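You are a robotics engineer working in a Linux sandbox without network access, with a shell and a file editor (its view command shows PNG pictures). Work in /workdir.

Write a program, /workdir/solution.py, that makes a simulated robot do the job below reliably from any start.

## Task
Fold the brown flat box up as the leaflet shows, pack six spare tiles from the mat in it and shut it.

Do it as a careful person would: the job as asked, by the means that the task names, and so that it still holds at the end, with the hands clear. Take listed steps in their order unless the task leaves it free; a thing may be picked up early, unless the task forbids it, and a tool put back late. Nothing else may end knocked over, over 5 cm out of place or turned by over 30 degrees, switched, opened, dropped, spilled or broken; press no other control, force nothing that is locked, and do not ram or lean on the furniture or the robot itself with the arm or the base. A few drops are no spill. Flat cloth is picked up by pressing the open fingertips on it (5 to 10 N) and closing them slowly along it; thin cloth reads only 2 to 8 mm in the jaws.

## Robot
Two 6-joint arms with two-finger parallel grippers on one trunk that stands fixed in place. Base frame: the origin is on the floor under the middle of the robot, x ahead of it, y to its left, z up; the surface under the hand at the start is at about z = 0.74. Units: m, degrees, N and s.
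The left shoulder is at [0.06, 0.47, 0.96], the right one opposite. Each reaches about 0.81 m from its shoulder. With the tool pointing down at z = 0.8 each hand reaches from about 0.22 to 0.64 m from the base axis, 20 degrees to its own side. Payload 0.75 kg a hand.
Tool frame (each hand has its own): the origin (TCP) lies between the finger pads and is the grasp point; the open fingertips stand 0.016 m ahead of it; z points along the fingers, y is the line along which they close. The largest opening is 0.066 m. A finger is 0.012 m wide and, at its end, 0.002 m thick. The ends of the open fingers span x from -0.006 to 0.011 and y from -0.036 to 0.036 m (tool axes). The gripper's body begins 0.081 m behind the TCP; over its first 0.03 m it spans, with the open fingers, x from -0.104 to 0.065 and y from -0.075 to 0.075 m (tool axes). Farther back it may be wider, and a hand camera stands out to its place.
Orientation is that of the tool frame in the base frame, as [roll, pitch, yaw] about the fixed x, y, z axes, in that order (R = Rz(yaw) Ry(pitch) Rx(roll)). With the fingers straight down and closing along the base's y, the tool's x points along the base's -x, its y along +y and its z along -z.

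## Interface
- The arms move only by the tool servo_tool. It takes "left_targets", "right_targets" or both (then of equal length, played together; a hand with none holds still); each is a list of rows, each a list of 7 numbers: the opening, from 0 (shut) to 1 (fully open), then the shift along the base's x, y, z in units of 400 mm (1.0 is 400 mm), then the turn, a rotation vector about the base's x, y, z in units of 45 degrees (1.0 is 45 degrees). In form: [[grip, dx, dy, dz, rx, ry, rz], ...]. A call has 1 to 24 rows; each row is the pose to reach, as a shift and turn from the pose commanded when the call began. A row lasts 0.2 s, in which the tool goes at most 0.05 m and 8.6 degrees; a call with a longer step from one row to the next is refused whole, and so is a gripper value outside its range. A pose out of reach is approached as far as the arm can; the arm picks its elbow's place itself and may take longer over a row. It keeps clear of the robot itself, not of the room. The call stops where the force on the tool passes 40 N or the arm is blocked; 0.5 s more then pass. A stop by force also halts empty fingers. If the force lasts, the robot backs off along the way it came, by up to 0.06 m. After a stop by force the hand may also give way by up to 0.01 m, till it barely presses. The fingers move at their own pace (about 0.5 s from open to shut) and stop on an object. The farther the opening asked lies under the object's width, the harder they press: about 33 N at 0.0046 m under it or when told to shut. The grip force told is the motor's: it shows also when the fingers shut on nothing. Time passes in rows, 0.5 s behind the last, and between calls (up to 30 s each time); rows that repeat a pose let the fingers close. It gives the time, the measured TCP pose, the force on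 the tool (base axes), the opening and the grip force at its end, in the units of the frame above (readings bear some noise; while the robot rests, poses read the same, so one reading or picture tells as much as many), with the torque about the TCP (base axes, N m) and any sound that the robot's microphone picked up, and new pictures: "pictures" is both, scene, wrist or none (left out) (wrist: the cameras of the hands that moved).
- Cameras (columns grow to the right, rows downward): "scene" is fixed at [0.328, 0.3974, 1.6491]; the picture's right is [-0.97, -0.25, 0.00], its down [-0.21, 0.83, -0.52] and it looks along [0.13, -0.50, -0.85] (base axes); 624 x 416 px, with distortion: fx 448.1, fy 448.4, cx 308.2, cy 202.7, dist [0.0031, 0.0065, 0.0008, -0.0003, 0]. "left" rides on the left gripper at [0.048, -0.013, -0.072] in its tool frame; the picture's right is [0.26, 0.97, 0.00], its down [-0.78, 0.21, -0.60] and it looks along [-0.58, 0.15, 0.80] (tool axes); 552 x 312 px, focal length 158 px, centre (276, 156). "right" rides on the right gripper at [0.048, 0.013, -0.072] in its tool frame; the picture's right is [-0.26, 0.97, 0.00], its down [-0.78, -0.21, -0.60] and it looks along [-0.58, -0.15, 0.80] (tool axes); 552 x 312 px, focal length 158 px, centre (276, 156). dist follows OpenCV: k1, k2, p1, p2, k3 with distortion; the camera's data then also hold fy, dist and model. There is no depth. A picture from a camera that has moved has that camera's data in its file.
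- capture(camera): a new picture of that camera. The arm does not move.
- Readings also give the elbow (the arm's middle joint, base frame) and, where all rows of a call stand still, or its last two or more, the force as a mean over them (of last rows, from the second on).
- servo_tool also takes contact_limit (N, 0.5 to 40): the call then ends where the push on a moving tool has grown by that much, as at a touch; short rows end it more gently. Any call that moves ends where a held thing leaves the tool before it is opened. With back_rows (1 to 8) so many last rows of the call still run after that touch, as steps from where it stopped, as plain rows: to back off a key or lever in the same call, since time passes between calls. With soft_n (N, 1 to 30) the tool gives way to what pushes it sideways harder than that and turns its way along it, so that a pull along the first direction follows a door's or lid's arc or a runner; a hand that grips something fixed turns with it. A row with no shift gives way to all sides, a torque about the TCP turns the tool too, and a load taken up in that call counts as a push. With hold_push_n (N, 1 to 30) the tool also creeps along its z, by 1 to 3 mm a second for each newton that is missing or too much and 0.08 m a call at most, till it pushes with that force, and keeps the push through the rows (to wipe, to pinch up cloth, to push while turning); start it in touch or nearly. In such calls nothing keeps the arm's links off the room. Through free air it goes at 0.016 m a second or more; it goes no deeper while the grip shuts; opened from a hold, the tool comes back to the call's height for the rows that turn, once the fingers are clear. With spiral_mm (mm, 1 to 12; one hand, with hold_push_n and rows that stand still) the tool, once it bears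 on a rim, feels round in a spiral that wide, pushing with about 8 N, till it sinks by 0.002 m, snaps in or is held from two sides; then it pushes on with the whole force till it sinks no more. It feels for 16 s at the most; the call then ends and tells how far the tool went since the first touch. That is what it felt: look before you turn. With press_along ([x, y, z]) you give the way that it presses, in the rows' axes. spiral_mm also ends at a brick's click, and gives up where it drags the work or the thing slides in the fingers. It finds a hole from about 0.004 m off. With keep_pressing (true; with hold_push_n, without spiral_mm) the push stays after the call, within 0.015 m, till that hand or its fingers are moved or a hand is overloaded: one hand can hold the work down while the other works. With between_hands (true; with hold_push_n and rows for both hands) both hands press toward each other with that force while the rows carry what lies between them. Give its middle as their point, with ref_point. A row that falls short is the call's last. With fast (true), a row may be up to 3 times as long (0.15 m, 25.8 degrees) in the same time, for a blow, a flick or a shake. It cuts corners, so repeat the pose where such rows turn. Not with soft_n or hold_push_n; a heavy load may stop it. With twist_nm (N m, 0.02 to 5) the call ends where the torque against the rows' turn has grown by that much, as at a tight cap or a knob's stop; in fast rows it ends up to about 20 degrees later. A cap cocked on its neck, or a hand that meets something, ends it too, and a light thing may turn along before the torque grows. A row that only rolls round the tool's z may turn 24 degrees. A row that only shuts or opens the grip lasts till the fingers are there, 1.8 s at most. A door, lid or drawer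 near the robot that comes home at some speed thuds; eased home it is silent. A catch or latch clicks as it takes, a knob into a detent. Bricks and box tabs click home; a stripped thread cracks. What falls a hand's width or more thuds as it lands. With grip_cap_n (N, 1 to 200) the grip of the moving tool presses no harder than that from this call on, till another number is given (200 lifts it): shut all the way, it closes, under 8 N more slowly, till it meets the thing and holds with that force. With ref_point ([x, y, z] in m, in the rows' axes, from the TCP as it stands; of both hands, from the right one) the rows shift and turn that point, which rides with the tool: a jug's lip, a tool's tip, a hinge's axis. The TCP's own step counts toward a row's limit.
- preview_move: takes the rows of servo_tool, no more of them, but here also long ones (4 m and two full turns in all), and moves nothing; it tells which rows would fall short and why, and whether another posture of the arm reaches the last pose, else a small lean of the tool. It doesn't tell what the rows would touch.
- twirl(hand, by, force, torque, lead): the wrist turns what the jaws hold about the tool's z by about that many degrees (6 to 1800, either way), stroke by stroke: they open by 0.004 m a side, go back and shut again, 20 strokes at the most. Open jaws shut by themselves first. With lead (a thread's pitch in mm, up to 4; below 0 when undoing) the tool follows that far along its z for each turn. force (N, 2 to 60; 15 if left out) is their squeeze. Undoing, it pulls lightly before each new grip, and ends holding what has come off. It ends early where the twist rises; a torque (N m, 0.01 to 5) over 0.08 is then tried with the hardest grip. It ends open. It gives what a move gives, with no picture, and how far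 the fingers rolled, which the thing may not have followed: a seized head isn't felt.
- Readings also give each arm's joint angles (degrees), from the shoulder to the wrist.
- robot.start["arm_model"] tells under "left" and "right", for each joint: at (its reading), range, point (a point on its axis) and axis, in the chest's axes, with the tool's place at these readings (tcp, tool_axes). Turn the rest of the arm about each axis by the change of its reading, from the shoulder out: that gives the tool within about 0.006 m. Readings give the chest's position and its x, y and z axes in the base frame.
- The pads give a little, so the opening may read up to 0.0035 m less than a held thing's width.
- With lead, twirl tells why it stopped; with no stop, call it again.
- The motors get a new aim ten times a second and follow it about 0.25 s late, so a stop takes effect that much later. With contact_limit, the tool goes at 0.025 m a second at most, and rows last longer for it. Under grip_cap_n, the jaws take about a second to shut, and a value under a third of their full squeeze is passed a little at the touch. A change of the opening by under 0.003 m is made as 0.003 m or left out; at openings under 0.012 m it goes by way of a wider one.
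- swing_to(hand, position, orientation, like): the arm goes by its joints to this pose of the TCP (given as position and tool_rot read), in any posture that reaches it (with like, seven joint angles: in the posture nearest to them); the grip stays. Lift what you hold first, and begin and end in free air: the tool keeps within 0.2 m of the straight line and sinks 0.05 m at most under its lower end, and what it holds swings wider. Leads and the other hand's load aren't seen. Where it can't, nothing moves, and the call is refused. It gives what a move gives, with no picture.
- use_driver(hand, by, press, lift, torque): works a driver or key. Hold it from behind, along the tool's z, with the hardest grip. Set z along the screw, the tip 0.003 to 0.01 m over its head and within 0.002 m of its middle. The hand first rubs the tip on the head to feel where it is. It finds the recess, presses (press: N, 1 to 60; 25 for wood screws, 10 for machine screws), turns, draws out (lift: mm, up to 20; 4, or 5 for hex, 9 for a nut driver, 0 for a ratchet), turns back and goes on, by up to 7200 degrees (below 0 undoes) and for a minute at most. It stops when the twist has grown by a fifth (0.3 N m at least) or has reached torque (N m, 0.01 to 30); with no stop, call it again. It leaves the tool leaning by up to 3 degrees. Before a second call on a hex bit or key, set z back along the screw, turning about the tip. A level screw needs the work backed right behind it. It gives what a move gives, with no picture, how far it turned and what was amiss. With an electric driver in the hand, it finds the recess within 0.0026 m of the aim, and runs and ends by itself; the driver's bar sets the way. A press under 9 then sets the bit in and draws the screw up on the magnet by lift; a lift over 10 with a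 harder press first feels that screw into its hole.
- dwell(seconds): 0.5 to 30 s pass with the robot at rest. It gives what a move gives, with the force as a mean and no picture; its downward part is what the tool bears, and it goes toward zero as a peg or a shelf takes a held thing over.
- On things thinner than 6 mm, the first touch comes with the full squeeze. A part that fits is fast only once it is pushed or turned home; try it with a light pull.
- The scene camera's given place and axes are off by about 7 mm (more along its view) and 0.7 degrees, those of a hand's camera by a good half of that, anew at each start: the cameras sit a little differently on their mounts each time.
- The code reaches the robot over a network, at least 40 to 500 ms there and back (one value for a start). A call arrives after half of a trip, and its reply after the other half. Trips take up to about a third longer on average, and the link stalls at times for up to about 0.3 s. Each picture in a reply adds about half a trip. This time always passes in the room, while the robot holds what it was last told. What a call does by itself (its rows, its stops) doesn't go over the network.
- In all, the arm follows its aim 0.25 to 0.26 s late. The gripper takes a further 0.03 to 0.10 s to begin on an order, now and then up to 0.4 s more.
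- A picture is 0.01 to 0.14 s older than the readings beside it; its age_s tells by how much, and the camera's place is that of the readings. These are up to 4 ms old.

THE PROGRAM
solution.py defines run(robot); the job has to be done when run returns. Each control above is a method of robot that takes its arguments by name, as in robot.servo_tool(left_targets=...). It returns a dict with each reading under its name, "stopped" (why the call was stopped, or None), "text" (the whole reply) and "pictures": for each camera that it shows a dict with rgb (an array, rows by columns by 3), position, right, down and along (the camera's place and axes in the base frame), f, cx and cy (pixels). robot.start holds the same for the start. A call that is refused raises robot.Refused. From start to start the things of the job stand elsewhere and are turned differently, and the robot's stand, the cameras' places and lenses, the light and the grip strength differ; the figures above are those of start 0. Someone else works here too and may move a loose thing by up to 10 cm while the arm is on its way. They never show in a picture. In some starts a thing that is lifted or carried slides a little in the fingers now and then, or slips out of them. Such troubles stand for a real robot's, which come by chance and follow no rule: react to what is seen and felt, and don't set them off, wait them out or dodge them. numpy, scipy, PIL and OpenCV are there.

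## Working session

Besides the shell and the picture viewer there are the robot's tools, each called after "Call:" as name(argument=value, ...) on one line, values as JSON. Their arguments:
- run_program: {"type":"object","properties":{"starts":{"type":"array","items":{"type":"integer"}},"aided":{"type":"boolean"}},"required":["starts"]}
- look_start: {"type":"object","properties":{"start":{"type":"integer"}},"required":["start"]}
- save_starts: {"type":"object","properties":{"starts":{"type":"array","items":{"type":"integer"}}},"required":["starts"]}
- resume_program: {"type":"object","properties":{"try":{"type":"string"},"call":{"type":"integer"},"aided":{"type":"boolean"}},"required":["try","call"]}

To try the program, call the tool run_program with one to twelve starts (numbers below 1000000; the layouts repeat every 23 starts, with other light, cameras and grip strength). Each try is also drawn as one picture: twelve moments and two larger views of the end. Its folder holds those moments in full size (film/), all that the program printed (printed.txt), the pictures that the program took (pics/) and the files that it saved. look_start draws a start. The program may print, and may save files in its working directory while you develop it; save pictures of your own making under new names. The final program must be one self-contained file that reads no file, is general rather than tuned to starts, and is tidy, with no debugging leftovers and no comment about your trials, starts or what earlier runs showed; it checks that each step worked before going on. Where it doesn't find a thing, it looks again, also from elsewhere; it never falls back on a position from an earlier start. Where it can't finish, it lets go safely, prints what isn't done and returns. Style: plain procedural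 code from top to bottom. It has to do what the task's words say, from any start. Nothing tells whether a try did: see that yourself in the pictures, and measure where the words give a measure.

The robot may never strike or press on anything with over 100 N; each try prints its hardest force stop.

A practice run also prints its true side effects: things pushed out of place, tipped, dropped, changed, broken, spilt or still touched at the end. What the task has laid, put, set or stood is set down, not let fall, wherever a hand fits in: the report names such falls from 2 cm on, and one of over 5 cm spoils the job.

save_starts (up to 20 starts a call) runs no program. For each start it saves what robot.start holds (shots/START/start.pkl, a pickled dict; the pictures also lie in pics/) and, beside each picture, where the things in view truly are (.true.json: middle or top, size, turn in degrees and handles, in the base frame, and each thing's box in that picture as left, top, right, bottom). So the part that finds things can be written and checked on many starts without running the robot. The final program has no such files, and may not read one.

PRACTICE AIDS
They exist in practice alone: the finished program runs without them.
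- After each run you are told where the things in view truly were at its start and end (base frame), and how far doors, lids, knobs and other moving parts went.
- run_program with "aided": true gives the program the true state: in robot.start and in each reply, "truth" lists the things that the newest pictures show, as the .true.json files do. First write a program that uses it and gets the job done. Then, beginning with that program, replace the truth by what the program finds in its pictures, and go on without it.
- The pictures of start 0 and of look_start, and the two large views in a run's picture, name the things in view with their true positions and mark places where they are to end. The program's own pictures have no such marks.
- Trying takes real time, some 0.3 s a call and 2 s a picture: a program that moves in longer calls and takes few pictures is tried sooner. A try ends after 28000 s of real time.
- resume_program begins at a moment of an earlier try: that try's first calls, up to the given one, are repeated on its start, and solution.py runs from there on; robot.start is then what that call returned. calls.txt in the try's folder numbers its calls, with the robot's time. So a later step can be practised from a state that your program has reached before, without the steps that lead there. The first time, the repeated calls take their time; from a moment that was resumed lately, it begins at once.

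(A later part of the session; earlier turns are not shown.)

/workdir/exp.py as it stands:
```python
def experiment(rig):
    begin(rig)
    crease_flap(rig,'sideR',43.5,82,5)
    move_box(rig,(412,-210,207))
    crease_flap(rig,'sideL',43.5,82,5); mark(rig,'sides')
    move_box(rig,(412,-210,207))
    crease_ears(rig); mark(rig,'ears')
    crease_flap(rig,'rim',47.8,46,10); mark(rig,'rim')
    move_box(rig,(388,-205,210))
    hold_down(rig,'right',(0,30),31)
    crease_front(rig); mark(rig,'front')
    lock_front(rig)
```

```bash
cd /workdir && cat mk.sh && wc -l src/*.py exp.py && cat src/c_job.py
```

```text
cd /workdir; cat src/[a-z]_*.py src/dev.py ${1:-exp.py} > solution.py; python3 -c "import solution"
  244 src/a_vis.py
  416 src/b_rig.py
  363 src/c_job.py
  130 src/d_tiles.py
   83 src/dev.py
   12 exp.py
 1248 total


# ---------------------------------------------------------------- poses and looks
CAMERA_SIDE = (1, -1)


def tool_pose(point, z, y, at=TIP):
    z = unit(z)
    y = unit(np.asarray(y, float) - z * (z @ y))
    R = np.c_[np.cross(y, z), y, z]
    return frame(np.asarray(point, float) - R @ at, R)


def hinge_frame(rig, name):
    """Origin on the middle of the hinge, x along the flap as it lies flat, z up from the panel that carries it."""
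    parent, at, axis, _ = PANELS[name]
    out = np.array([-axis[1], axis[0], 0.0])
    return box_pose(rig) @ panel_frames(fold_angles(rig))[parent] @ frame([*at, 0], np.c_[out, np.cross([0, 0, 1], out), [0, 0, 1]])


def across(x, z, axis, flip, gap=0, y=0, skew=0):
    """A hand that closes across a hinge, in the hinge's frame: inner fingertip at x, y, z; at axis 90 upright, over 90 leaning inward."""
    a = np.radians(axis)
    closing = flip * np.array([-np.sin(a), 0, np.cos(a)])
    return tool_pose([x, y, z], turn(closing * flip * skew) @ [-np.cos(a), 0, -np.sin(a)], closing, TIP + [0, flip * gap / 2, 0])


def fingertip(rig, hand, side=0):
    return apply(true_pose(rig, hand), TIP + [0, side * rig.arms[hand].gap / 2, 0])


def angle_of(rig, name):
    return rig.state[SLOT[name]]


def set_after(angle):
    """Where a crease comes to rest after it has been bent this far."""
    return 0.585 * max(0, angle - 11.6)


def inspect(rig, hand, shift=3, twist=1.5, **folds):
    """Looks at the box, which may have moved by about this much, with the hand's camera; failing that, with the others too."""
    doubt(rig, 'box', [shift, shift, 0, 0, 0, twist])
    for name, spread in folds.items():
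        doubt(rig, name, spread)
    for camera in (hand, 'scene', hand):
        if observe(rig, camera) and camera == hand:
            return
        doubt(rig, 'box', [2 * shift, 2 * shift, 0, 0, 0, 2 * twist])
    raise Unfinished('the box was lost from sight')


def travel(rig, hand, T, gap=None, clear=75):
    """Goes to a pose by way of free air above the work."""
    now = aimed_pose(rig, hand)
    rise = [max(0, TABLE + clear - apply(P, [TIP + [0, 33, 0], TIP - [0, 33, 0]])[:, 2].min()) for P in (now, T)]
    if rise[0] > 3:
        go(rig, hand, moved(now, [0, 0, rise[0]]), pace=(25, 5))
    swing(rig, hand, moved(T, [0, 0, rise[1]]), gap)
    if rise[1] > 3:
        learn_trail(rig.arms[hand])
        go(rig, hand, T)
    settle(rig, hand, T, rounds=2)


def place(rig, hand, T, gap=None):
    go(rig, hand, T, gap)
    settle(rig, hand, T, rounds=2)


def easiest(rig, hand, options, path):
    return min(options, key=lambda option: strain(rig.arms[hand], path(option)))


# ---------------------------------------------------------------- sliding the box
def carry_along(rig, before, after):
    """The box has gone along with a hand."""
    B = after @ np.linalg.inv(before) @ box_pose(rig)
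    slot = SLOT['box']
    rig.state[slot[:2]] = B[:2, 3]
    rig.state[slot[5]] += rotvec(after[:3, :3] @ before[:3, :3].T)[2]


def flat_pose(spot):
    return frame([spot[0], spot[1], TABLE], turn([0, 0, spot[2]]))


def way_to(rig, goal):
    now = rig.state[SLOT['box']][[0, 1, 5]]
    way = np.array(goal, float) - now
    way[2] = (way[2] + 180) % 360 - 180
    return now, way


def drag_box(rig, goal):
    """Presses two fingertips on the base and drags the blank, unturned, till its middle is at goal."""
    for _ in range(4):
        now, way = way_to(rig, [*goal, 0])
        if np.linalg.norm(way[:2]) < 10:
            return
        grip = easiest(rig, 'right', [tool_pose([0, 0, THICK], [0, 0, -1], turn([0, 0, a]) @ [1, 0, 0]) for a in range(0, 360, 90)],
                       lambda G: [box_pose(rig) @ G, moved(box_pose(rig) @ G, [*way[:2], 0])])
        travel(rig, 'right', moved(box_pose(rig) @ grip, [0, 0, 70]), 66)
        inspect(rig, 'right')
        start, push = box_pose(rig) @ grip, {'right': ([0, 0, -10], TIP)}
        place(rig, 'right', moved(start, [0, 0, 6]))
        go(rig, 'right', start, push=push, rest=1)
        before, end = true_pose(rig, 'right'), moved(start, [*way_to(rig, [*goal, 0])[1][:2], 0])
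        go(rig, 'right', end, pace=(10, 4), push=push)
        carry_along(rig, before, true_pose(rig, 'right'))
        go(rig, 'right', moved(end, [0, 0, 70]))
        inspect(rig, 'right', 3 + 0.05 * np.linalg.norm(way[:2]), 3)
        note(rig, 'right', 'dragged')
    raise Unfinished('the blank would not slide to its place')


def move_box(rig, goal, side='sideR', via=()):
    """Pinches a raised side and slides the box to goal: x, y and yaw."""
    for _ in range(3):
        now, way = way_to(rig, goal)
        if np.linalg.norm(way[:2]) < 10 and abs(way[2]) < 4:
            return
        spots = [now + way_to(rig, spot)[1] for spot in (*via, goal)]
        grip = easiest(rig, 'right', [tool_pose([*PANELS[side][1], 15], [0, 0, -1], [flip, 0, 0]) for flip in CAMERA_SIDE],
                       lambda G: [flat_pose(spot) @ G for spot in (now, *spots)])
        travel(rig, 'right', moved(box_pose(rig) @ grip, [0, 0, 55]), 62)
        inspect(rig, 'right')
        place(rig, 'right', box_pose(rig) @ grip)
        glide(rig, {'right': [(box_pose(rig) @ grip, gap) for gap in (45, 30, 15, 0)]}, rest=2, grip_cap_n=20)
        before, spots = true_pose(rig, 'right'), [way_to(rig, goal)[0]] + spots
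        path = [a + (b - a) * part for a, b in zip(spots, spots[1:]) for part in np.linspace(0, 1, 2 + int(abs(b[2] - a[2]) / 15))[1:]]
        glide(rig, {'right': [(flat_pose(spot) @ grip, 0) for spot in path]}, pace=(10, 4))
        carry_along(rig, before, true_pose(rig, 'right'))
        end = flat_pose(path[-1]) @ grip
        glide(rig, {'right': [(end, 20), (end, 40), (end, 62), (end, 62), (moved(end, [0, 0, 55]), 62)]})
        inspect(rig, 'right', 5, 4, **{side: 3})
        note(rig, 'right', 'moved')
        via = ()
    raise Unfinished('the box would not slide to its place')


# ---------------------------------------------------------------- holding the box
def hold_down(rig, hand, spot, lean):
    """Presses the shut fingertips on the flat card at spot, the hand leaning toward the lid by so many degrees."""
    along = turn([-lean, 0, 0]) @ [0, 0, -1]
    grip = easiest(rig, hand, [tool_pose([*spot, THICK], along, closing) for closing in ([1, 0, 0], [-1, 0, 0], [0, 1, 0], [0, -1, 0])],
                   lambda G: [box_pose(rig) @ G])
    travel(rig, hand, moved(box_pose(rig) @ grip, [0, 0, 65]), 0)
    place(rig, hand, moved(box_pose(rig) @ grip, [0, 0, 6]))
    go(rig, hand, box_pose(rig) @ grip, push={hand: ([0, 0, -10], TIP)}, rest=1)


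def let_go(rig, hand, gap=None, rise=70):
    if gap is not None:
        go(rig, hand, aimed_pose(rig, hand), gap, rest=3)
    go(rig, hand, moved(aimed_pose(rig, hand), [0, 0, rise]))


# ---------------------------------------------------------------- creases
STEEP = 134


def lever(rig, tool, keys, pace=(5, 3), **options):
    """With the right hand's inner fingertip pressing inside the hinge, goes through keys of (axis, expected gap, opening asked)."""
    arm, (flip, skew) = rig.arms['right'], tool.stance
    poses = [(tool.hinge @ across(-tool.inset, 1.5, axis, flip, gap, skew=skew * max(0, axis - 95) / 37), asked) for axis, gap, asked in keys]
    glide(rig, {'right': poses}, pace=pace, rest=1, push={'right': (tool.push, TIP + [0, flip * arm.gap / 2, 0])}, **options)
    felt = arm.force @ tool.hinge[:3, :3]
    tool.push = tool.push + 0.6 * tool.hinge[:3, :3] @ (felt - np.clip(felt, [-8, -8, 17], [8, 8, 24]))


def jaw_gap(inset, length, axis, angle):
    """The opening at which the jaws hold a flap at this angle."""
    a, b = np.radians(axis), np.radians(angle)
    return np.where(b < a, inset * np.sin(a) + length * np.sin(np.minimum(a - b, np.pi / 2)) + 2, inset * np.sin(b) / np.cos(b - a))


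def take_edge(rig, tool, axis, span):
    tool.push = np.array([0, 0, -12.0])
    lever(rig, tool, [(axis, FULL_GAP, FULL_GAP)], grip_cap_n=8)
    lever(rig, tool, [(axis, span, span - 4), (axis, span, span - 10)])
    note(rig, 'right', 'shut')


def leave_edge(rig, tool, axis):
    tool.push = tool.push + [0, 0, 11]
    lever(rig, tool, [(axis, rig.arms['right'].gap, rig.arms['right'].gap), (axis - 4, FULL_GAP, FULL_GAP)], (6, 4))
    go(rig, 'right', tool.hinge @ across(-tool.inset, 7, 92, tool.stance[0], FULL_GAP))


def break_crease(rig, tool, length):
    """Clamps a flat flap by its edge and tips it up past the point where its crease gives."""
    arm = rig.arms['right']
    take_edge(rig, tool, 87, tool.inset + length)
    gap = arm.gap
    lever(rig, tool, [(87, gap - 2, gap - 7)] * 3, grip_cap_n=22)
    note(rig, 'right', 'clamped')
    lever(rig, tool, [(110, arm.gap - 2, gap - 9)])
    note(rig, 'right', 'tipped')
    held = arm.gap > gap - 8.3
    leave_edge(rig, tool, 110)
    return held


def fold_over(rig, tool, length, angle, reach):
    """Leans the hand and shuts the jaws step by step on a flap's edge. Returns how far the flap went."""
    arm, axis = rig.arms['right'], 90
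    least = float(jaw_gap(tool.inset, length, STEEP, reach)) - 1 if reach < STEEP else 0
    take_edge(rig, tool, axis, tool.inset + length * np.cos(np.radians(angle)))
    for _ in range(12):
        axis, gap = min(STEEP, axis + 11), arm.gap
        lever(rig, tool, [(axis, max(0, gap - 4), min(gap - 3, max(least, gap - 11)) if axis < STEEP else max(least, gap - 11))])
        note(rig, 'right', 'lean')
        if arm.gap < 2 or (axis == STEEP and gap - arm.gap < 2):
            break
    reached = 0 if arm.gap < 2 else np.argmin(np.abs(jaw_gap(tool.inset, length, axis, np.arange(170)) - arm.gap))
    leave_edge(rig, tool, axis)
    return reached


def lever_path(hinge, stance):
    return [hinge @ across(-20, 0, axis, stance[0], 40, skew=stance[1] * (axis - 95) / 37) for axis in (90, STEEP)]


def crease_flap(rig, name, length, wanted, slack=4):
    """With one fingertip inside a hinge and the other at the flap's edge, levers the flap up, stroke by stroke,
    till the jaws can shut on it and fold it so far over that it comes to rest at the wanted angle."""
    stance = easiest(rig, 'right', [(flip, skew) for skew in (0, 20, -20) for flip in CAMERA_SIDE], lambda s: lever_path(hinge_frame(rig, name), s))
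    reach = wanted / 0.585 + 11.6
    last_inset = max(12, (length * np.sin(np.radians(reach - STEEP)) + 3) / np.sin(np.radians(STEEP)))
    pose = lambda inset, z, axis=90: hinge_frame(rig, name) @ across(-inset, z, axis, stance[0], FULL_GAP)
    travel(rig, 'right', pose(12, 70), FULL_GAP)
    inspect(rig, 'right')
    for _ in range(7):
        angle = angle_of(rig, name)
        if angle > wanted - slack:
            return
        inset = min(last_inset, FULL_GAP - 8 - length * np.cos(np.radians(angle)))
        axis = 87 if angle < 6 else 90
        place(rig, 'right', pose(inset, 20, axis), FULL_GAP)
        inspect(rig, 'right', 1, 0.5)
        place(rig, 'right', pose(inset, 7, axis))
        tool = SimpleNamespace(hinge=hinge_frame(rig, name), stance=stance, inset=inset)
        if angle < 6 and break_crease(rig, tool, length):
            angle = 9
        if angle >= 6:
            angle = max(angle, set_after(fold_over(rig, tool, length, angle, reach)))
        go(rig, 'right', pose(inset, 55))
        believe(rig, name, angle, 7)
        inspect(rig, 'right', 4, 3, **({'inner': 3} if name == 'rim' else {}))
        note(rig, 'right', 'rest')
        if inset == last_inset and angle_of(rig, name) > 60:
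            last_inset += 0.9 * (wanted - angle_of(rig, name))
    raise Unfinished('the %s would not take a crease' % name)


def at_ear(name, roll, z, flip):
    sx, sy = (1 if name[-1] == 'R' else -1), (1 if name[0] == 'b' else -1)
    return frame([sx * 101.5, sy * 70.7, z], turn([0, 0, sx * sy * roll])) @ tool_pose([0, sy * 39, 0], [0, 0, -1], [flip, 0, 0])


def crease_ear(rig, name):
    """Pinches an ear from above near its end and rolls it in so far that it comes to rest square to its side."""
    pose, top = lambda roll, z, flip: box_pose(rig) @ at_ear(name, roll, z, flip), 163
    for _ in range(3):
        start = max(0, angle_of(rig, name))
        flip = easiest(rig, 'right', CAMERA_SIDE, lambda f: [pose(roll, 25, f) for roll in np.linspace(start, top, 5)])
        travel(rig, 'right', pose(start, 70, flip), 50)
        inspect(rig, 'right')
        place(rig, 'right', pose(start, 25, flip))
        glide(rig, {'right': [(pose(start, 25, flip), gap) for gap in (30, 15, 0)]}, rest=2, grip_cap_n=25)
        note(rig, 'right', 'pinched')
        glide(rig, {'right': [(pose(roll, 25, flip), 0) for roll in np.linspace(start, top, 12)[1:]]}, pace=(10, 7), rest=1)
        note(rig, 'right', 'rolled')
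        glide(rig, {'right': [(pose(roll, 25, flip), gap) for roll, gap in ((145, 0), (125, 0), (105, 0), (88, 0), (88, 25), (88, 50))]}, pace=(10, 7), rest=1)
        go(rig, 'right', pose(88, 75, flip))
        believe(rig, name, 84, 7)
        inspect(rig, 'right', 2, 1, **{PANELS[name][0]: 2})
        note(rig, 'right', 'rest')
        if angle_of(rig, name) > 80:
            return
    raise Unfinished('an ear would not take a crease')


def crease_ears(rig):
    for side, x in (('R', -75), ('L', 45)):
        hold_down(rig, 'left', (x, -148), -38)
        for ear in ('bear', 'fear'):
            crease_ear(rig, ear + side)
        let_go(rig, 'left')
        park(rig, 'left')


# ---------------------------------------------------------------- the front wall
# Strokes of the left hand: keys of (x, z, axis, opening) for the lower fingertip in the hinge's frame, and the force that they take.
LIFT = [(43.2 * np.cos(_a) + 22 * np.cos(_b), 43.2 * np.sin(_a) + 22 * np.sin(_b), np.degrees(_b), 0)
        for _a, _b in np.radians([(0, 54), (20, 57), (40, 60), (58, 62)])]
SCOOP = [([(84, 9, 56, 66), (62, 10, 55, 66), (58, 16, 54, 60), (57, 17, 54, 25), LIFT[0], LIFT[0]], None),
         (LIFT[1:], (-3, 0, 3)),
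         ([(*LIFT[-1][:3], 30), (*LIFT[-1][:3], 66), (62, 30, 56, 66), (58, 7, 54, 66), (34, 7, 53, 66)], None),
         ([(16, 24, 53, 66), (3, 32, 53, 66), (-5, 33, 53, 66)], (-5, 0, 0)),
         ([(30, 24, 54, 66), (66, 28, 56, 66)], None)]
ROLL = [([(90, 22, 57, 35), (78, 22, 56, 35)], None),
        ([(51, 36, 55, 35), (26, 40, 54, 35), (1, 36, 54, 35)], (-5, 0, -1)),
        ([(1, 22, 54, 42), (1, 10, 54, 44)], (-1, 0, -5)),
        ([(1, 9, 54, 30), (1, 9, 54, 20)], (0, 0, -1))]


def at_front(hinge, key, stance, y):
    return hinge @ across(*key[:3], stance[0], -key[3], y=y, skew=stance[1])


def front_stance(rig, strokes, y):
    return easiest(rig, 'left', [(flip, skew) for skew in (0, 12, -12, 24, -24) for flip in (-1, 1)],
                   lambda stance: [at_front(hinge_frame(rig, 'front'), key, stance, y) for keys, _ in strokes for key in keys])


def play_front(rig, strokes, stance, y, squeeze):
    hinge = hinge_frame(rig, 'front')
    place(rig, 'left', at_front(hinge, strokes[0][0][0], stance, y), strokes[0][0][0][3])
    for keys, force in strokes:
        push = {'left': (hinge[:3, :3] @ force, TIP)} if force else {}
        glide(rig, {'left': [(at_front(hinge, key, stance, y), key[3]) for key in keys]}, pace=(6, 4), push=push, grip_cap_n=squeeze, rest=2)
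        look2(rig, ['left']); note(rig, 'left', 'front')


def crease_front(rig):
    """While the right hand holds the base, the left pinches the raised inner wall and lifts the front wall by it,
    then gets a finger under the front wall and pushes it upright."""
    stance = front_stance(rig, SCOOP, 0)
    for _ in range(4):
        travel(rig, 'left', at_front(hinge_frame(rig, 'front'), (85, 55, 58, 66), stance, 0), FULL_GAP, clear=55)
        inspect(rig, 'left')
        note(rig, 'left', 'seen')
        if angle_of(rig, 'front') > 38:
            return
        play_front(rig, SCOOP, stance, 0, 15)
        believe(rig, 'front', 45, 8)
        for name, spread in dict(inner=3, rim=10).items():
            doubt(rig, name, spread)
    raise Unfinished('the front wall would not rise')


def at_wall(x, y, z, flip, gap=0):
    """The upright right hand across the front wall, in the box's frame; the outer fingertip is at x, y, z."""
    return tool_pose([x, y, z], turn([0, 8, 0]) @ [0, 0, -1], [0, flip, 0], TIP - [0, flip * gap / 2, 0])


def lock_front(rig):
    """The left hand rolls the inner wall over the ears and holds it down; the right squeezes it home and presses its tabs in."""
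    stance = front_stance(rig, ROLL, -50)
    play_front(rig, ROLL, stance, -50, 10)
    for name, angle in dict(front=88, rim=85, inner=60, fearL=90, fearR=90).items():
        believe(rig, name, angle, 10 if name in ('rim', 'inner') else 3)
    let_go(rig, 'right')
    pose = lambda y, z, gap, x=55: (box_pose(rig) @ at_wall(x, y, z, 1, gap), gap)
    travel(rig, 'right', *pose(-92, 75, 66))
    inspect(rig, 'right', 4, 2)
    note(rig, 'right', 'over')
    place(rig, 'right', *pose(-90, 20, 66))
    place(rig, 'right', *pose(-88, 8, 66))
    glide(rig, {'right': [pose(-77, 8, gap) for gap in (50, 35, 22, 10, 0)]}, rest=4, grip_cap_n=200)
    look2(rig, ['left']); note(rig, 'right', 'squeezed')
```

```bash
cd /workdir && cat src/b_rig.py
```

```text
# ---------------------------------------------------------------- arms
from types import SimpleNamespace

HANDS = ('left', 'right')
JOINTS = [0, 1, 3, 4, 5, 6]
FULL_GAP = 66.0
TABLE = 740.0
TIP = np.array([2.8, 0, 16.0])
DOWN = np.diag([-1.0, 1, -1])
# How far the tool trails its command: per joint by friction, by the hand's weight and by chance, then a fixed offset.
TRAIL = {'left': [0.18, 1.35, 0.55, 0.17, 0.22, 0.17, 0, -0.2, -0.1, -0.7, 0, 0] + [0] * 6 + [0, 0, -5, -0.4, 0.9, 0],
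         'right': [0.2, 1.05, 0.5, 0.2, 0.25, 0.3, 0, -0.3, -0.1, -0.65, 0, 0] + [0] * 6 + [0, 0, -11, 1.3, 0.9, 0]}
TRAIL_SPREAD = np.array([0.04, 0.15, 0.08, 0.05, 0.05, 0.06, 0, 0.2, 0.2, 0.2, 0.4, 0] + [0.08, 0.2, 0.25, 0.2, 0.2, 0.2] + [1.5, 1.5, 4, 0.3, 0.3, 0.3])
CHANCE = np.arange(12, 18)
PLATFORM = (180.0, 840.0)
HULL = np.array([(x * w, y * h, z) for x in (-1, 1) for y in (-1, 1) for w, h, z in ((5, 36, 16), (22, 56, -25), (22, 62, -70), (35, 75, -100), (40, 40, -190))]
                + [(-104, y, z) for y in (-25, 25) for z in (-85, -125)])
STIFFNESS = np.array([200, 220, 250, 40, 80, 12.0])


class Unfinished(Exception):
    pass


def rotvec(R):
    return np.degrees(Rotation.from_matrix(R).as_rotvec())


def unit(v):
    v = np.asarray(v, float)
    return v / np.linalg.norm(v)


def difference(A, B):
    """Shift and turn that take pose B to pose A."""
    return np.r_[A[:3, 3] - B[:3, 3], rotvec(A[:3, :3] @ B[:3, :3].T)]


def moved(T, step):
    step = np.r_[step, 0, 0, 0]
    return frame(T[:3, 3] + step[:3], turn(step[3:6]) @ T[:3, :3])


def forward(arm, q):
    """The tool's pose, the Jacobian (per radian) and the joints' places."""
    R, t, points, axes = np.eye(3), np.zeros(3), [], []
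    for point, axis, spin in zip(arm.points, arm.axes, turn(arm.axes * (q - arm.at)[:, None])):
        points.append(R @ point + t)
        axes.append(R @ axis)
        t, R = t + R @ (point - spin @ point), R @ spin
    T = frame(t, R) @ arm.tool
    points, axes = np.array(points), np.array(axes)
    return T, np.vstack([np.cross(axes, T[:3, 3] - points).T, axes.T]), points


def inverse(arm, T, q, rounds=25):
    """Joint angles near q for this pose, and by how many mm they miss it."""
    weight = np.array([1, 1, 1, 200, 200, 200.0])
    for _ in range(rounds):
        now, J, _ = forward(arm, q)
        miss = difference(T, now) * [1, 1, 1, *np.radians(weight[3:])]
        if np.abs(miss).max() < 0.01:
            break
        J = J * weight[:, None]
        step = np.linalg.solve(J.T @ J + 10 * np.eye(6), J.T @ miss)
        q = np.clip(q + np.degrees(step * min(1, 0.5 / np.abs(step).max())), *arm.limits.T)
    return q, np.linalg.norm(miss)


def posture(arm, T):
    """Elbow-up joint angles for this pose, and by how many mm they miss it."""
    reach = T[:3, 3] - 190 * T[:3, 2] - arm.points[1]
    swing = np.degrees(np.arctan2(-np.sign(arm.points[1][1]) * reach[1], reach[0]))
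    best = None
    for roll in (0, 120, -120):
        q, miss = inverse(arm, T, np.array([swing, 35, 90, 0, 55, roll]), 40)
        miss += max(0, abs(q[3]) - 120)
        if best is None or miss < best[1]:
            best = q, miss
        if miss < 0.1:
            break
    return best


def read_pose(reply, hand):
    return frame(np.array(reply[hand + '_position']) / MM, Rotation.from_euler('xyz', reply[hand + '_tool_rot'], degrees=True).as_matrix())


def take_reply(rig, reply):
    rig.reply = reply
    for hand, arm in rig.arms.items():
        arm.read = read_pose(reply, hand)
        q = inverse(arm, arm.read, np.array(reply[hand + '_joint angles'])[JOINTS], 3)[0]
        change = q - getattr(arm, 'q', q)
        arm.q, arm.change, arm.gap = q, change, reply[hand + '_finger_gap'] / MM
        arm.force = np.array(reply[hand + '_force'])
        kept = np.exp(-np.linalg.norm(change * [1, 1, 1, 1, 1, 0.5]) / 25)
        drift(rig.state, rig.cov, SLOT[hand, 'play'], kept, PLAY)
        drift(arm.trail, arm.trail_cov, CHANCE, kept, TRAIL_SPREAD[CHANCE])


def true_joints(rig, hand, state=None):
    state = rig.state if state is None else state
    return rig.arms[hand].q + state[SLOT[hand, 'joints']] + state[SLOT[hand, 'play']]


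def true_pose(rig, hand, state=None):
    return forward(rig.arms[hand], true_joints(rig, hand, state))[0]


# ---------------------------------------------------------------- what is known about the box and the robot's errors
FOLDS = NAMES[1:]
PLAY = np.array([0.12, 0.15, 0.15, 0.3, 0.35, 0.3])
SLOT = {'box': np.arange(6), 'folds': 6 + np.arange(len(FOLDS))}
for _key in [(_h, _k) for _h in HANDS for _k in ('joints', 'play', 'mount')] + [('scene', 'mount')]:
    SLOT[_key] = max(_v.max() for _v in SLOT.values()) + 1 + np.arange(6)
SLOT.update({_n: 6 + _i for _i, _n in enumerate(FOLDS)})


def drift(state, cov, slot, kept, spread):
    state[slot] *= kept
    cov[slot] *= kept
    cov[:, slot] *= kept
    cov[slot, slot] += (1 - kept ** 2) * np.square(spread)


def believe(rig, name, value, spread):
    drift(rig.state, rig.cov, SLOT[name], 0.0, spread)
    rig.state[SLOT[name]] = value


def doubt(rig, name, spread):
    rig.cov[SLOT[name], SLOT[name]] += np.square(spread)


def box_pose(rig, state=None):
    b = (rig.state if state is None else state)[SLOT['box']]
    return frame(b[:3], turn([b[3], b[4], 0]) @ turn([0, 0, b[5]]))


def fold_angles(rig):
    return dict(zip(FOLDS, rig.state[SLOT['folds']]))


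def set_up(robot):
    start = robot.start
    size = SLOT['scene', 'mount'][-1] + 1
    rig = SimpleNamespace(robot=robot, arms={}, state=np.zeros(size), cov=np.zeros((size, size)), mounts={})
    chest = frame(np.array(start['chest position']) / MM, Rotation.from_matrix(np.array(start['chest axes']).T).as_matrix())
    for hand in HANDS:
        model = start['arm_model'][hand]
        axes = np.array(model['axis'])[JOINTS] @ chest[:3, :3].T
        rig.arms[hand] = SimpleNamespace(
            at=np.array(model['at'])[JOINTS], limits=np.array(model['range'])[JOINTS],
            points=apply(chest, np.array(model['point'])[JOINTS] / MM), axes=axes / np.linalg.norm(axes, axis=1)[:, None],
            tool=chest @ frame(np.array(model['tcp']) / MM, Rotation.from_matrix(np.array(model['tool_axes']).T).as_matrix()),
            command=read_pose(start, hand), grip=min(FULL_GAP, start[hand + '_finger_gap'] / MM), lag=np.zeros(6),
            trail=np.array(TRAIL[hand], float), trail_cov=np.diag(TRAIL_SPREAD ** 2))
        believe(rig, (hand, 'joints'), 0, [0.6, 0.6, 0.6, 2, 2, 2.5])
        believe(rig, (hand, 'play'), 0, PLAY)
        believe(rig, (hand, 'mount'), 0, [3.5, 3.5, 3.5, 0.3, 0.3, 0.3])
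        rig.mounts[hand] = np.linalg.inv(read_pose(start, hand)) @ camera_frame(start['pictures'][hand])
    rig.mounts['scene'] = camera_frame(start['pictures']['scene'])
    believe(rig, ('scene', 'mount'), 0, [7, 7, 12, 0.6, 0.6, 0.6])
    believe(rig, 'folds', 0, 0.01)
    take_reply(rig, start)
    for arm in rig.arms.values():
        arm.aim = arm.q
    return rig


def camera_pose(rig, camera, state=None):
    state = rig.state if state is None else state
    mount = moved(rig.mounts[camera], state[SLOT[camera, 'mount']])
    return mount if camera == 'scene' else true_pose(rig, camera, state) @ mount


def update(rig, H, x, spread):
    """Take in that H @ state has turned out to be off by x, with this remaining covariance."""
    before = H @ rig.cov @ H.T + 1e-9 * np.eye(len(H))
    gain = np.linalg.solve(before, H @ rig.cov).T
    rig.state += gain @ x
    rig.cov -= gain @ (before - spread) @ gain.T
    rig.cov = (rig.cov + rig.cov.T) / 2


def finger_outline(gap):
    """Points on the outline of the fingers' ends as a hand camera sees them, and the outline's way there."""
    back = np.linspace(2, 26, 9)[:, None]
    edges = [([7.54, gap / 2 + 2.66, 16.2] + back * [0.21, 0.4, -1], [0.21, 0.4, -1]),
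             ([-1.91, gap / 2, 16.2] + back * [-0.35, 0.09, -1], [0.35, -0.09, 1]),
             (np.linspace([0, gap / 2, 16.2], [5.5, gap / 2, 16.2], 4), [1, 0, 0])]
    points = np.vstack([p for p, _ in edges])
    ways = np.vstack([np.tile(w, (len(p), 1)) for p, w in edges])
    return np.vstack([points, points * [1, -1, 1]]), np.vstack([ways, ways * [-1, 1, -1]])


def sample(image, pixels):
    grid = pixels.astype(np.float32).reshape(len(pixels), -1, 2)
    return cv2.remap(image, grid, None, cv2.INTER_LINEAR).reshape(pixels.shape[:-1] + image.shape[2:])


def see_fingers(rig, hand, picture):
    """Finds how the hand camera sits, from the outline of the open fingers."""
    slot = SLOT[hand, 'mount']
    points, ways = finger_outline(rig.arms[hand].gap)
    pixels = lambda x, p=points: project(picture, apply(np.linalg.inv(moved(rig.mounts[hand], rig.state[slot] + x)), p))
    along = pixels(0, points + ways) - pixels(0)
    inward = along[:, ::-1] * [-1, 1] / np.linalg.norm(along, axis=1)[:, None]
    grey = cv2.GaussianBlur(picture['rgb'].astype(np.float32).mean(2), (0, 0), 0.7)
    soft = cv2.GaussianBlur(np.log(grey + 10), (0, 0), 1.3)
    shifts = np.stack(np.meshgrid(np.arange(-25, 26), np.arange(-25, 26)), -1).reshape(-1, 1, 2)
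    guesses = [pixels(np.r_[rig.mounts[hand][:3, 2] * d, 0, 0, 0]) + shifts for d in range(-12, 13, 3)]
    values = [np.minimum(sample(soft, g - 2 * inward) - sample(soft, g + 2 * inward), 0.7).mean(1) for g in guesses]
    level, shift = np.unravel_index(np.argmax(values), np.shape(values))
    if values[level][shift] < 0.3:
        return False
    guess, x = guesses[level][shift], np.zeros(6)
    prior = np.linalg.inv(rig.cov[np.ix_(slot, slot)])
    offsets = np.arange(-5, 5.1, 0.25)
    for first in (True, False, False):
        slope = -np.gradient(sample(grey, guess[:, None] + inward[:, None] * offsets[:, None]), axis=1)
        peak = np.maximum(slope - 0.5 * slope.max(1, keepdims=True), 0)
        edge = guess + inward * ((peak * offsets).sum(1) / (peak.sum(1) + 1e-9))[:, None]
        clear = slope.max(1) > 3
        for k in range(6):
            miss = ((edge - pixels(x)) * inward).sum(1)
            J = np.array([((pixels(x + 0.01 * e) - pixels(x)) * inward).sum(1) / 0.01 for e in np.eye(6)]).T
            weight = clear / 0.4 ** 2 / (1 if first and k == 0 else 1 + (miss / 0.5) ** 2)
            spread = np.linalg.inv(prior + (J.T * weight) @ J)
            x = x + spread @ ((J.T * weight) @ miss - prior @ x)
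        guess = pixels(x)
    if (clear & (np.abs(miss) < 0.6)).mean() < 0.7:
        return False
    update(rig, np.eye(len(rig.state))[slot], x, spread)
    return True


def see_box(rig, camera, picture, least=0.35):
    """Fits the box's pose and fold angles to a picture. Returns the fit, or None if the picture does not suit."""
    seen_from = lambda state: np.linalg.inv(box_pose(rig, state)) @ camera_pose(rig, camera, state)
    eye = seen_from(rig.state)
    loose = [name for name in FOLDS if rig.cov[SLOT[name], SLOT[name]] > 0.05]
    H = np.zeros((6 + len(loose), len(rig.state)))
    own = [SLOT[camera, part] for part in (('mount',) if camera == 'scene' else ('joints', 'play', 'mount'))]
    for k in np.concatenate([SLOT['box']] + own):
        H[:6, k] = difference(seen_from(rig.state + 0.01 * np.eye(len(rig.state))[k]), eye) / 0.01
    for row, name in enumerate(loose):
        H[6 + row, SLOT[name]] = 1
    angles = fold_angles(rig)

    def model(x):
        return np.linalg.inv(moved(eye, x[:6])), {**angles, **{name: angles[name] + d for name, d in zip(loose, x[6:])}}

    fit = fit_lines(picture, prepare(picture), model, H @ rig.cov @ H.T + 1e-6 * np.eye(len(H)))
    if fit is None or fit['used'] < 12 or fit['quality'] < least:
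        return None
    update(rig, H, fit['x'], fit['spread'])
    return fit


def look(rig, camera):
    reply = rig.robot.capture(camera=camera)
    return reply['pictures'][camera]


# ---------------------------------------------------------------- motion
def send(rig, rows, **options):
    """Plays rows of (commanded pose, opening in mm) for one or both hands. False if the call was cut short."""
    count = len(next(iter(rows.values())))
    for first in range(0, count, 22):
        targets = {}
        for hand, steps in rows.items():
            arm = rig.arms[hand]
            part = steps[first:first + 22]
            targets[hand + '_targets'] = [[float(np.clip(gap / FULL_GAP, 0, 1)), *(difference(T, arm.command) / [400, 400, 400, 45, 45, 45]).tolist()]
                                          for T, gap in part]
            arm.command, arm.grip = part[-1]
        reply = rig.robot.servo_tool(**targets, **options)
        take_reply(rig, reply)
        if reply['stopped'] or 'out of reach' in reply['text']:
            for hand, arm in rig.arms.items():
                if hand in rows or reply['stopped']:
                    arm.command, arm.aim = arm.read, arm.q
                    drift(arm.trail, arm.trail_cov, np.arange(18, 24), 0.0, [8, 8, 8, 1.5, 1.5, 1.5])
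            return False
    return True


def trail_terms(arm, q):
    T, J, points = forward(arm, q)
    weight = (np.cross(apply(T, (0, 0, -110)) - points, (0, 0, -0.01)) * J[3:].T).sum(1)
    J[:3] = np.radians(J[:3])
    offset = np.eye(6)
    offset[3:, 3:] = T[:3, :3]
    return T, np.hstack([J * arm.lag, J * weight, J, offset])


def bent(T, J, force, at):
    """How far the command has to lie beyond the tool for it to push with this force at this point of it."""
    torque = np.degrees(J[:3]).T @ force + J[3:].T @ np.cross(T[:3, :3] @ at, force)
    return J @ np.degrees(torque * MM / STIFFNESS)


def learn_trail(arm):
    """After a move through free air: learns from how far the tool came to rest off its command."""
    T, H = trail_terms(arm, arm.q)
    J = H[:, CHANCE]
    noise = 0.05 + np.where(arm.change * arm.lag > 0.1, 0, 0.25 * arm.trail[:6])
    gain = np.linalg.solve(H @ arm.trail_cov @ H.T + (J * noise ** 2) @ J.T + 0.01 * np.eye(6), H @ arm.trail_cov).T
    arm.trail = arm.trail + gain @ (difference(arm.command, T) - H @ arm.trail)
    arm.trail_cov = arm.trail_cov - gain @ H @ arm.trail_cov + np.diag(np.isin(np.arange(24), CHANCE) * 0.04 ** 2)
    arm.aim = arm.q


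def play(rig, paths, rest=0, push={}, **options):
    """Plays rows of (motor angles to reach, opening), commanding ahead by each joint's friction and sag."""
    rows = {}
    for hand, path in paths.items():
        arm = rig.arms[hand]
        rows[hand] = []
        for q, gap in path:
            arm.lag = np.clip(arm.lag + (q - arm.aim) / 0.08, -1, 1)
            arm.aim = q
            T, H = trail_terms(arm, q)
            ahead = H @ arm.trail
            if hand in push:
                force, at = push[hand]
                give = bent(T, H[:, CHANCE], unit(force), at)
                parts = unit(force) @ H[:3, CHANCE] * arm.trail[:6]
                ahead += give * (np.linalg.norm(force) + (np.abs(parts).sum() - parts @ arm.lag) / (give[:3] @ unit(force)))
            rows[hand].append((moved(T, ahead), gap))
    count = len(rows[hand])
    fine = {hand: [] for hand in rows}
    for k in range(count):
        last = {hand: fine[hand][-1] if k else (rig.arms[hand].command, rig.arms[hand].grip) for hand in rows}
        steps = {hand: difference(rows[hand][k][0], last[hand][0]) for hand in rows}
        parts = int(max(np.ceil(max(np.linalg.norm(d[:3]) / 48, np.linalg.norm(d[3:]) / 8.4, 1)) for d in steps.values()))
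        for hand in rows:
            fine[hand] += [(moved(last[hand][0], steps[hand] * (j + 1) / parts), rows[hand][k][1]) for j in range(parts)]
    return send(rig, {hand: steps + steps[-1:] * rest for hand, steps in fine.items()}, **options)


def joint_error(rig, hand):
    return true_joints(rig, hand) - rig.arms[hand].q


def aimed_pose(rig, hand):
    return forward(rig.arms[hand], rig.arms[hand].aim + joint_error(rig, hand))[0]


def glide(rig, keys, pace=(15, 5), **options):
    """Moves the hands on straight lines through keys: for each hand a list of (true pose, opening or None)."""
    now = {hand: (aimed_pose(rig, hand), rig.arms[hand].grip, rig.arms[hand].aim + joint_error(rig, hand)) for hand in keys}
    paths = {hand: [] for hand in keys}
    for k in range(len(next(iter(keys.values())))):
        steps = {hand: difference(keys[hand][k][0], now[hand][0]) for hand in keys}
        count = int(max(np.ceil(max(np.linalg.norm(d[:3]) / pace[0], np.linalg.norm(d[3:]) / pace[1], 1)) for d in steps.values()))
        for hand in keys:
            (T, gap, q), (goal, new_gap) = now[hand], keys[hand][k]
            new_gap = gap if new_gap is None else new_gap
            for j in range(1, count + 1):
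                q, miss = inverse(rig.arms[hand], moved(T, steps[hand] * j / count), q)
                if miss > 8:
                    raise Unfinished('the %s hand cannot reach the work' % hand)
                paths[hand].append((q - joint_error(rig, hand), gap + (new_gap - gap) * j / count))
            now[hand] = goal, new_gap, q
    return play(rig, paths, **options)


def go(rig, hand, T, gap=None, **options):
    return glide(rig, {hand: [(T, gap)]}, **options)


def swing(rig, hand, T, gap=None):
    """Moves through free air by the joints."""
    arm = rig.arms[hand]
    goal, miss = posture(arm, T)
    if miss > 8:
        raise Unfinished('the %s hand cannot reach the work' % hand)
    goal = goal - joint_error(rig, hand)
    count = int(max(2, np.ceil(np.abs((goal - arm.aim) / [4, 4, 4, 6, 6, 7]).max())))
    return play(rig, {hand: [(arm.aim + (goal - arm.aim) * k / count, arm.grip if gap is None else gap) for k in range(1, count + 1)]})


def settle(rig, hand, T, within=1.2, rounds=3):
    """In free air: corrects the command till the tool is truly at this pose."""
    arm = rig.arms[hand]
    for _ in range(rounds):
        learn_trail(arm)
        miss = difference(T, true_pose(rig, hand))
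        if np.linalg.norm(miss[:3]) < within and np.linalg.norm(miss[3:]) < 0.6 * within:
            break
        go(rig, hand, T)


def strain(arm, poses, q=None):
    """How ill a path suits the arm: 0 is easy, 1 is barely possible."""
    q, miss = posture(arm, poses[0]) if q is None else inverse(arm, poses[0], q)
    worst = miss
    for A, B in zip(poses[:1] + poses, poses):
        step = difference(B, A)
        count = int(max(np.linalg.norm(step[:3]) / 40, np.linalg.norm(step[3:]) / 10)) + 1
        for k in range(1, count + 1):
            if worst > 3:
                return worst
            T = moved(A, step * k / count)
            new, miss = inverse(arm, T, q)
            hull = apply(T, HULL)
            miss = max(miss, 1 + np.minimum(PLATFORM[0] - hull[:, 0], PLATFORM[1] - hull[:, 2]).max() / 15)
            room = np.minimum(new - arm.limits[:, 0], arm.limits[:, 1] - new)
            whirl = np.abs(new - q)[3:].max() / max(np.linalg.norm(step[3:]) / count, np.linalg.norm(step[:3]) / count / 4, 1)
            worst, q = max(worst, miss, (6 / (room + 0.1)).max(), whirl / 5), new
    return worst
```

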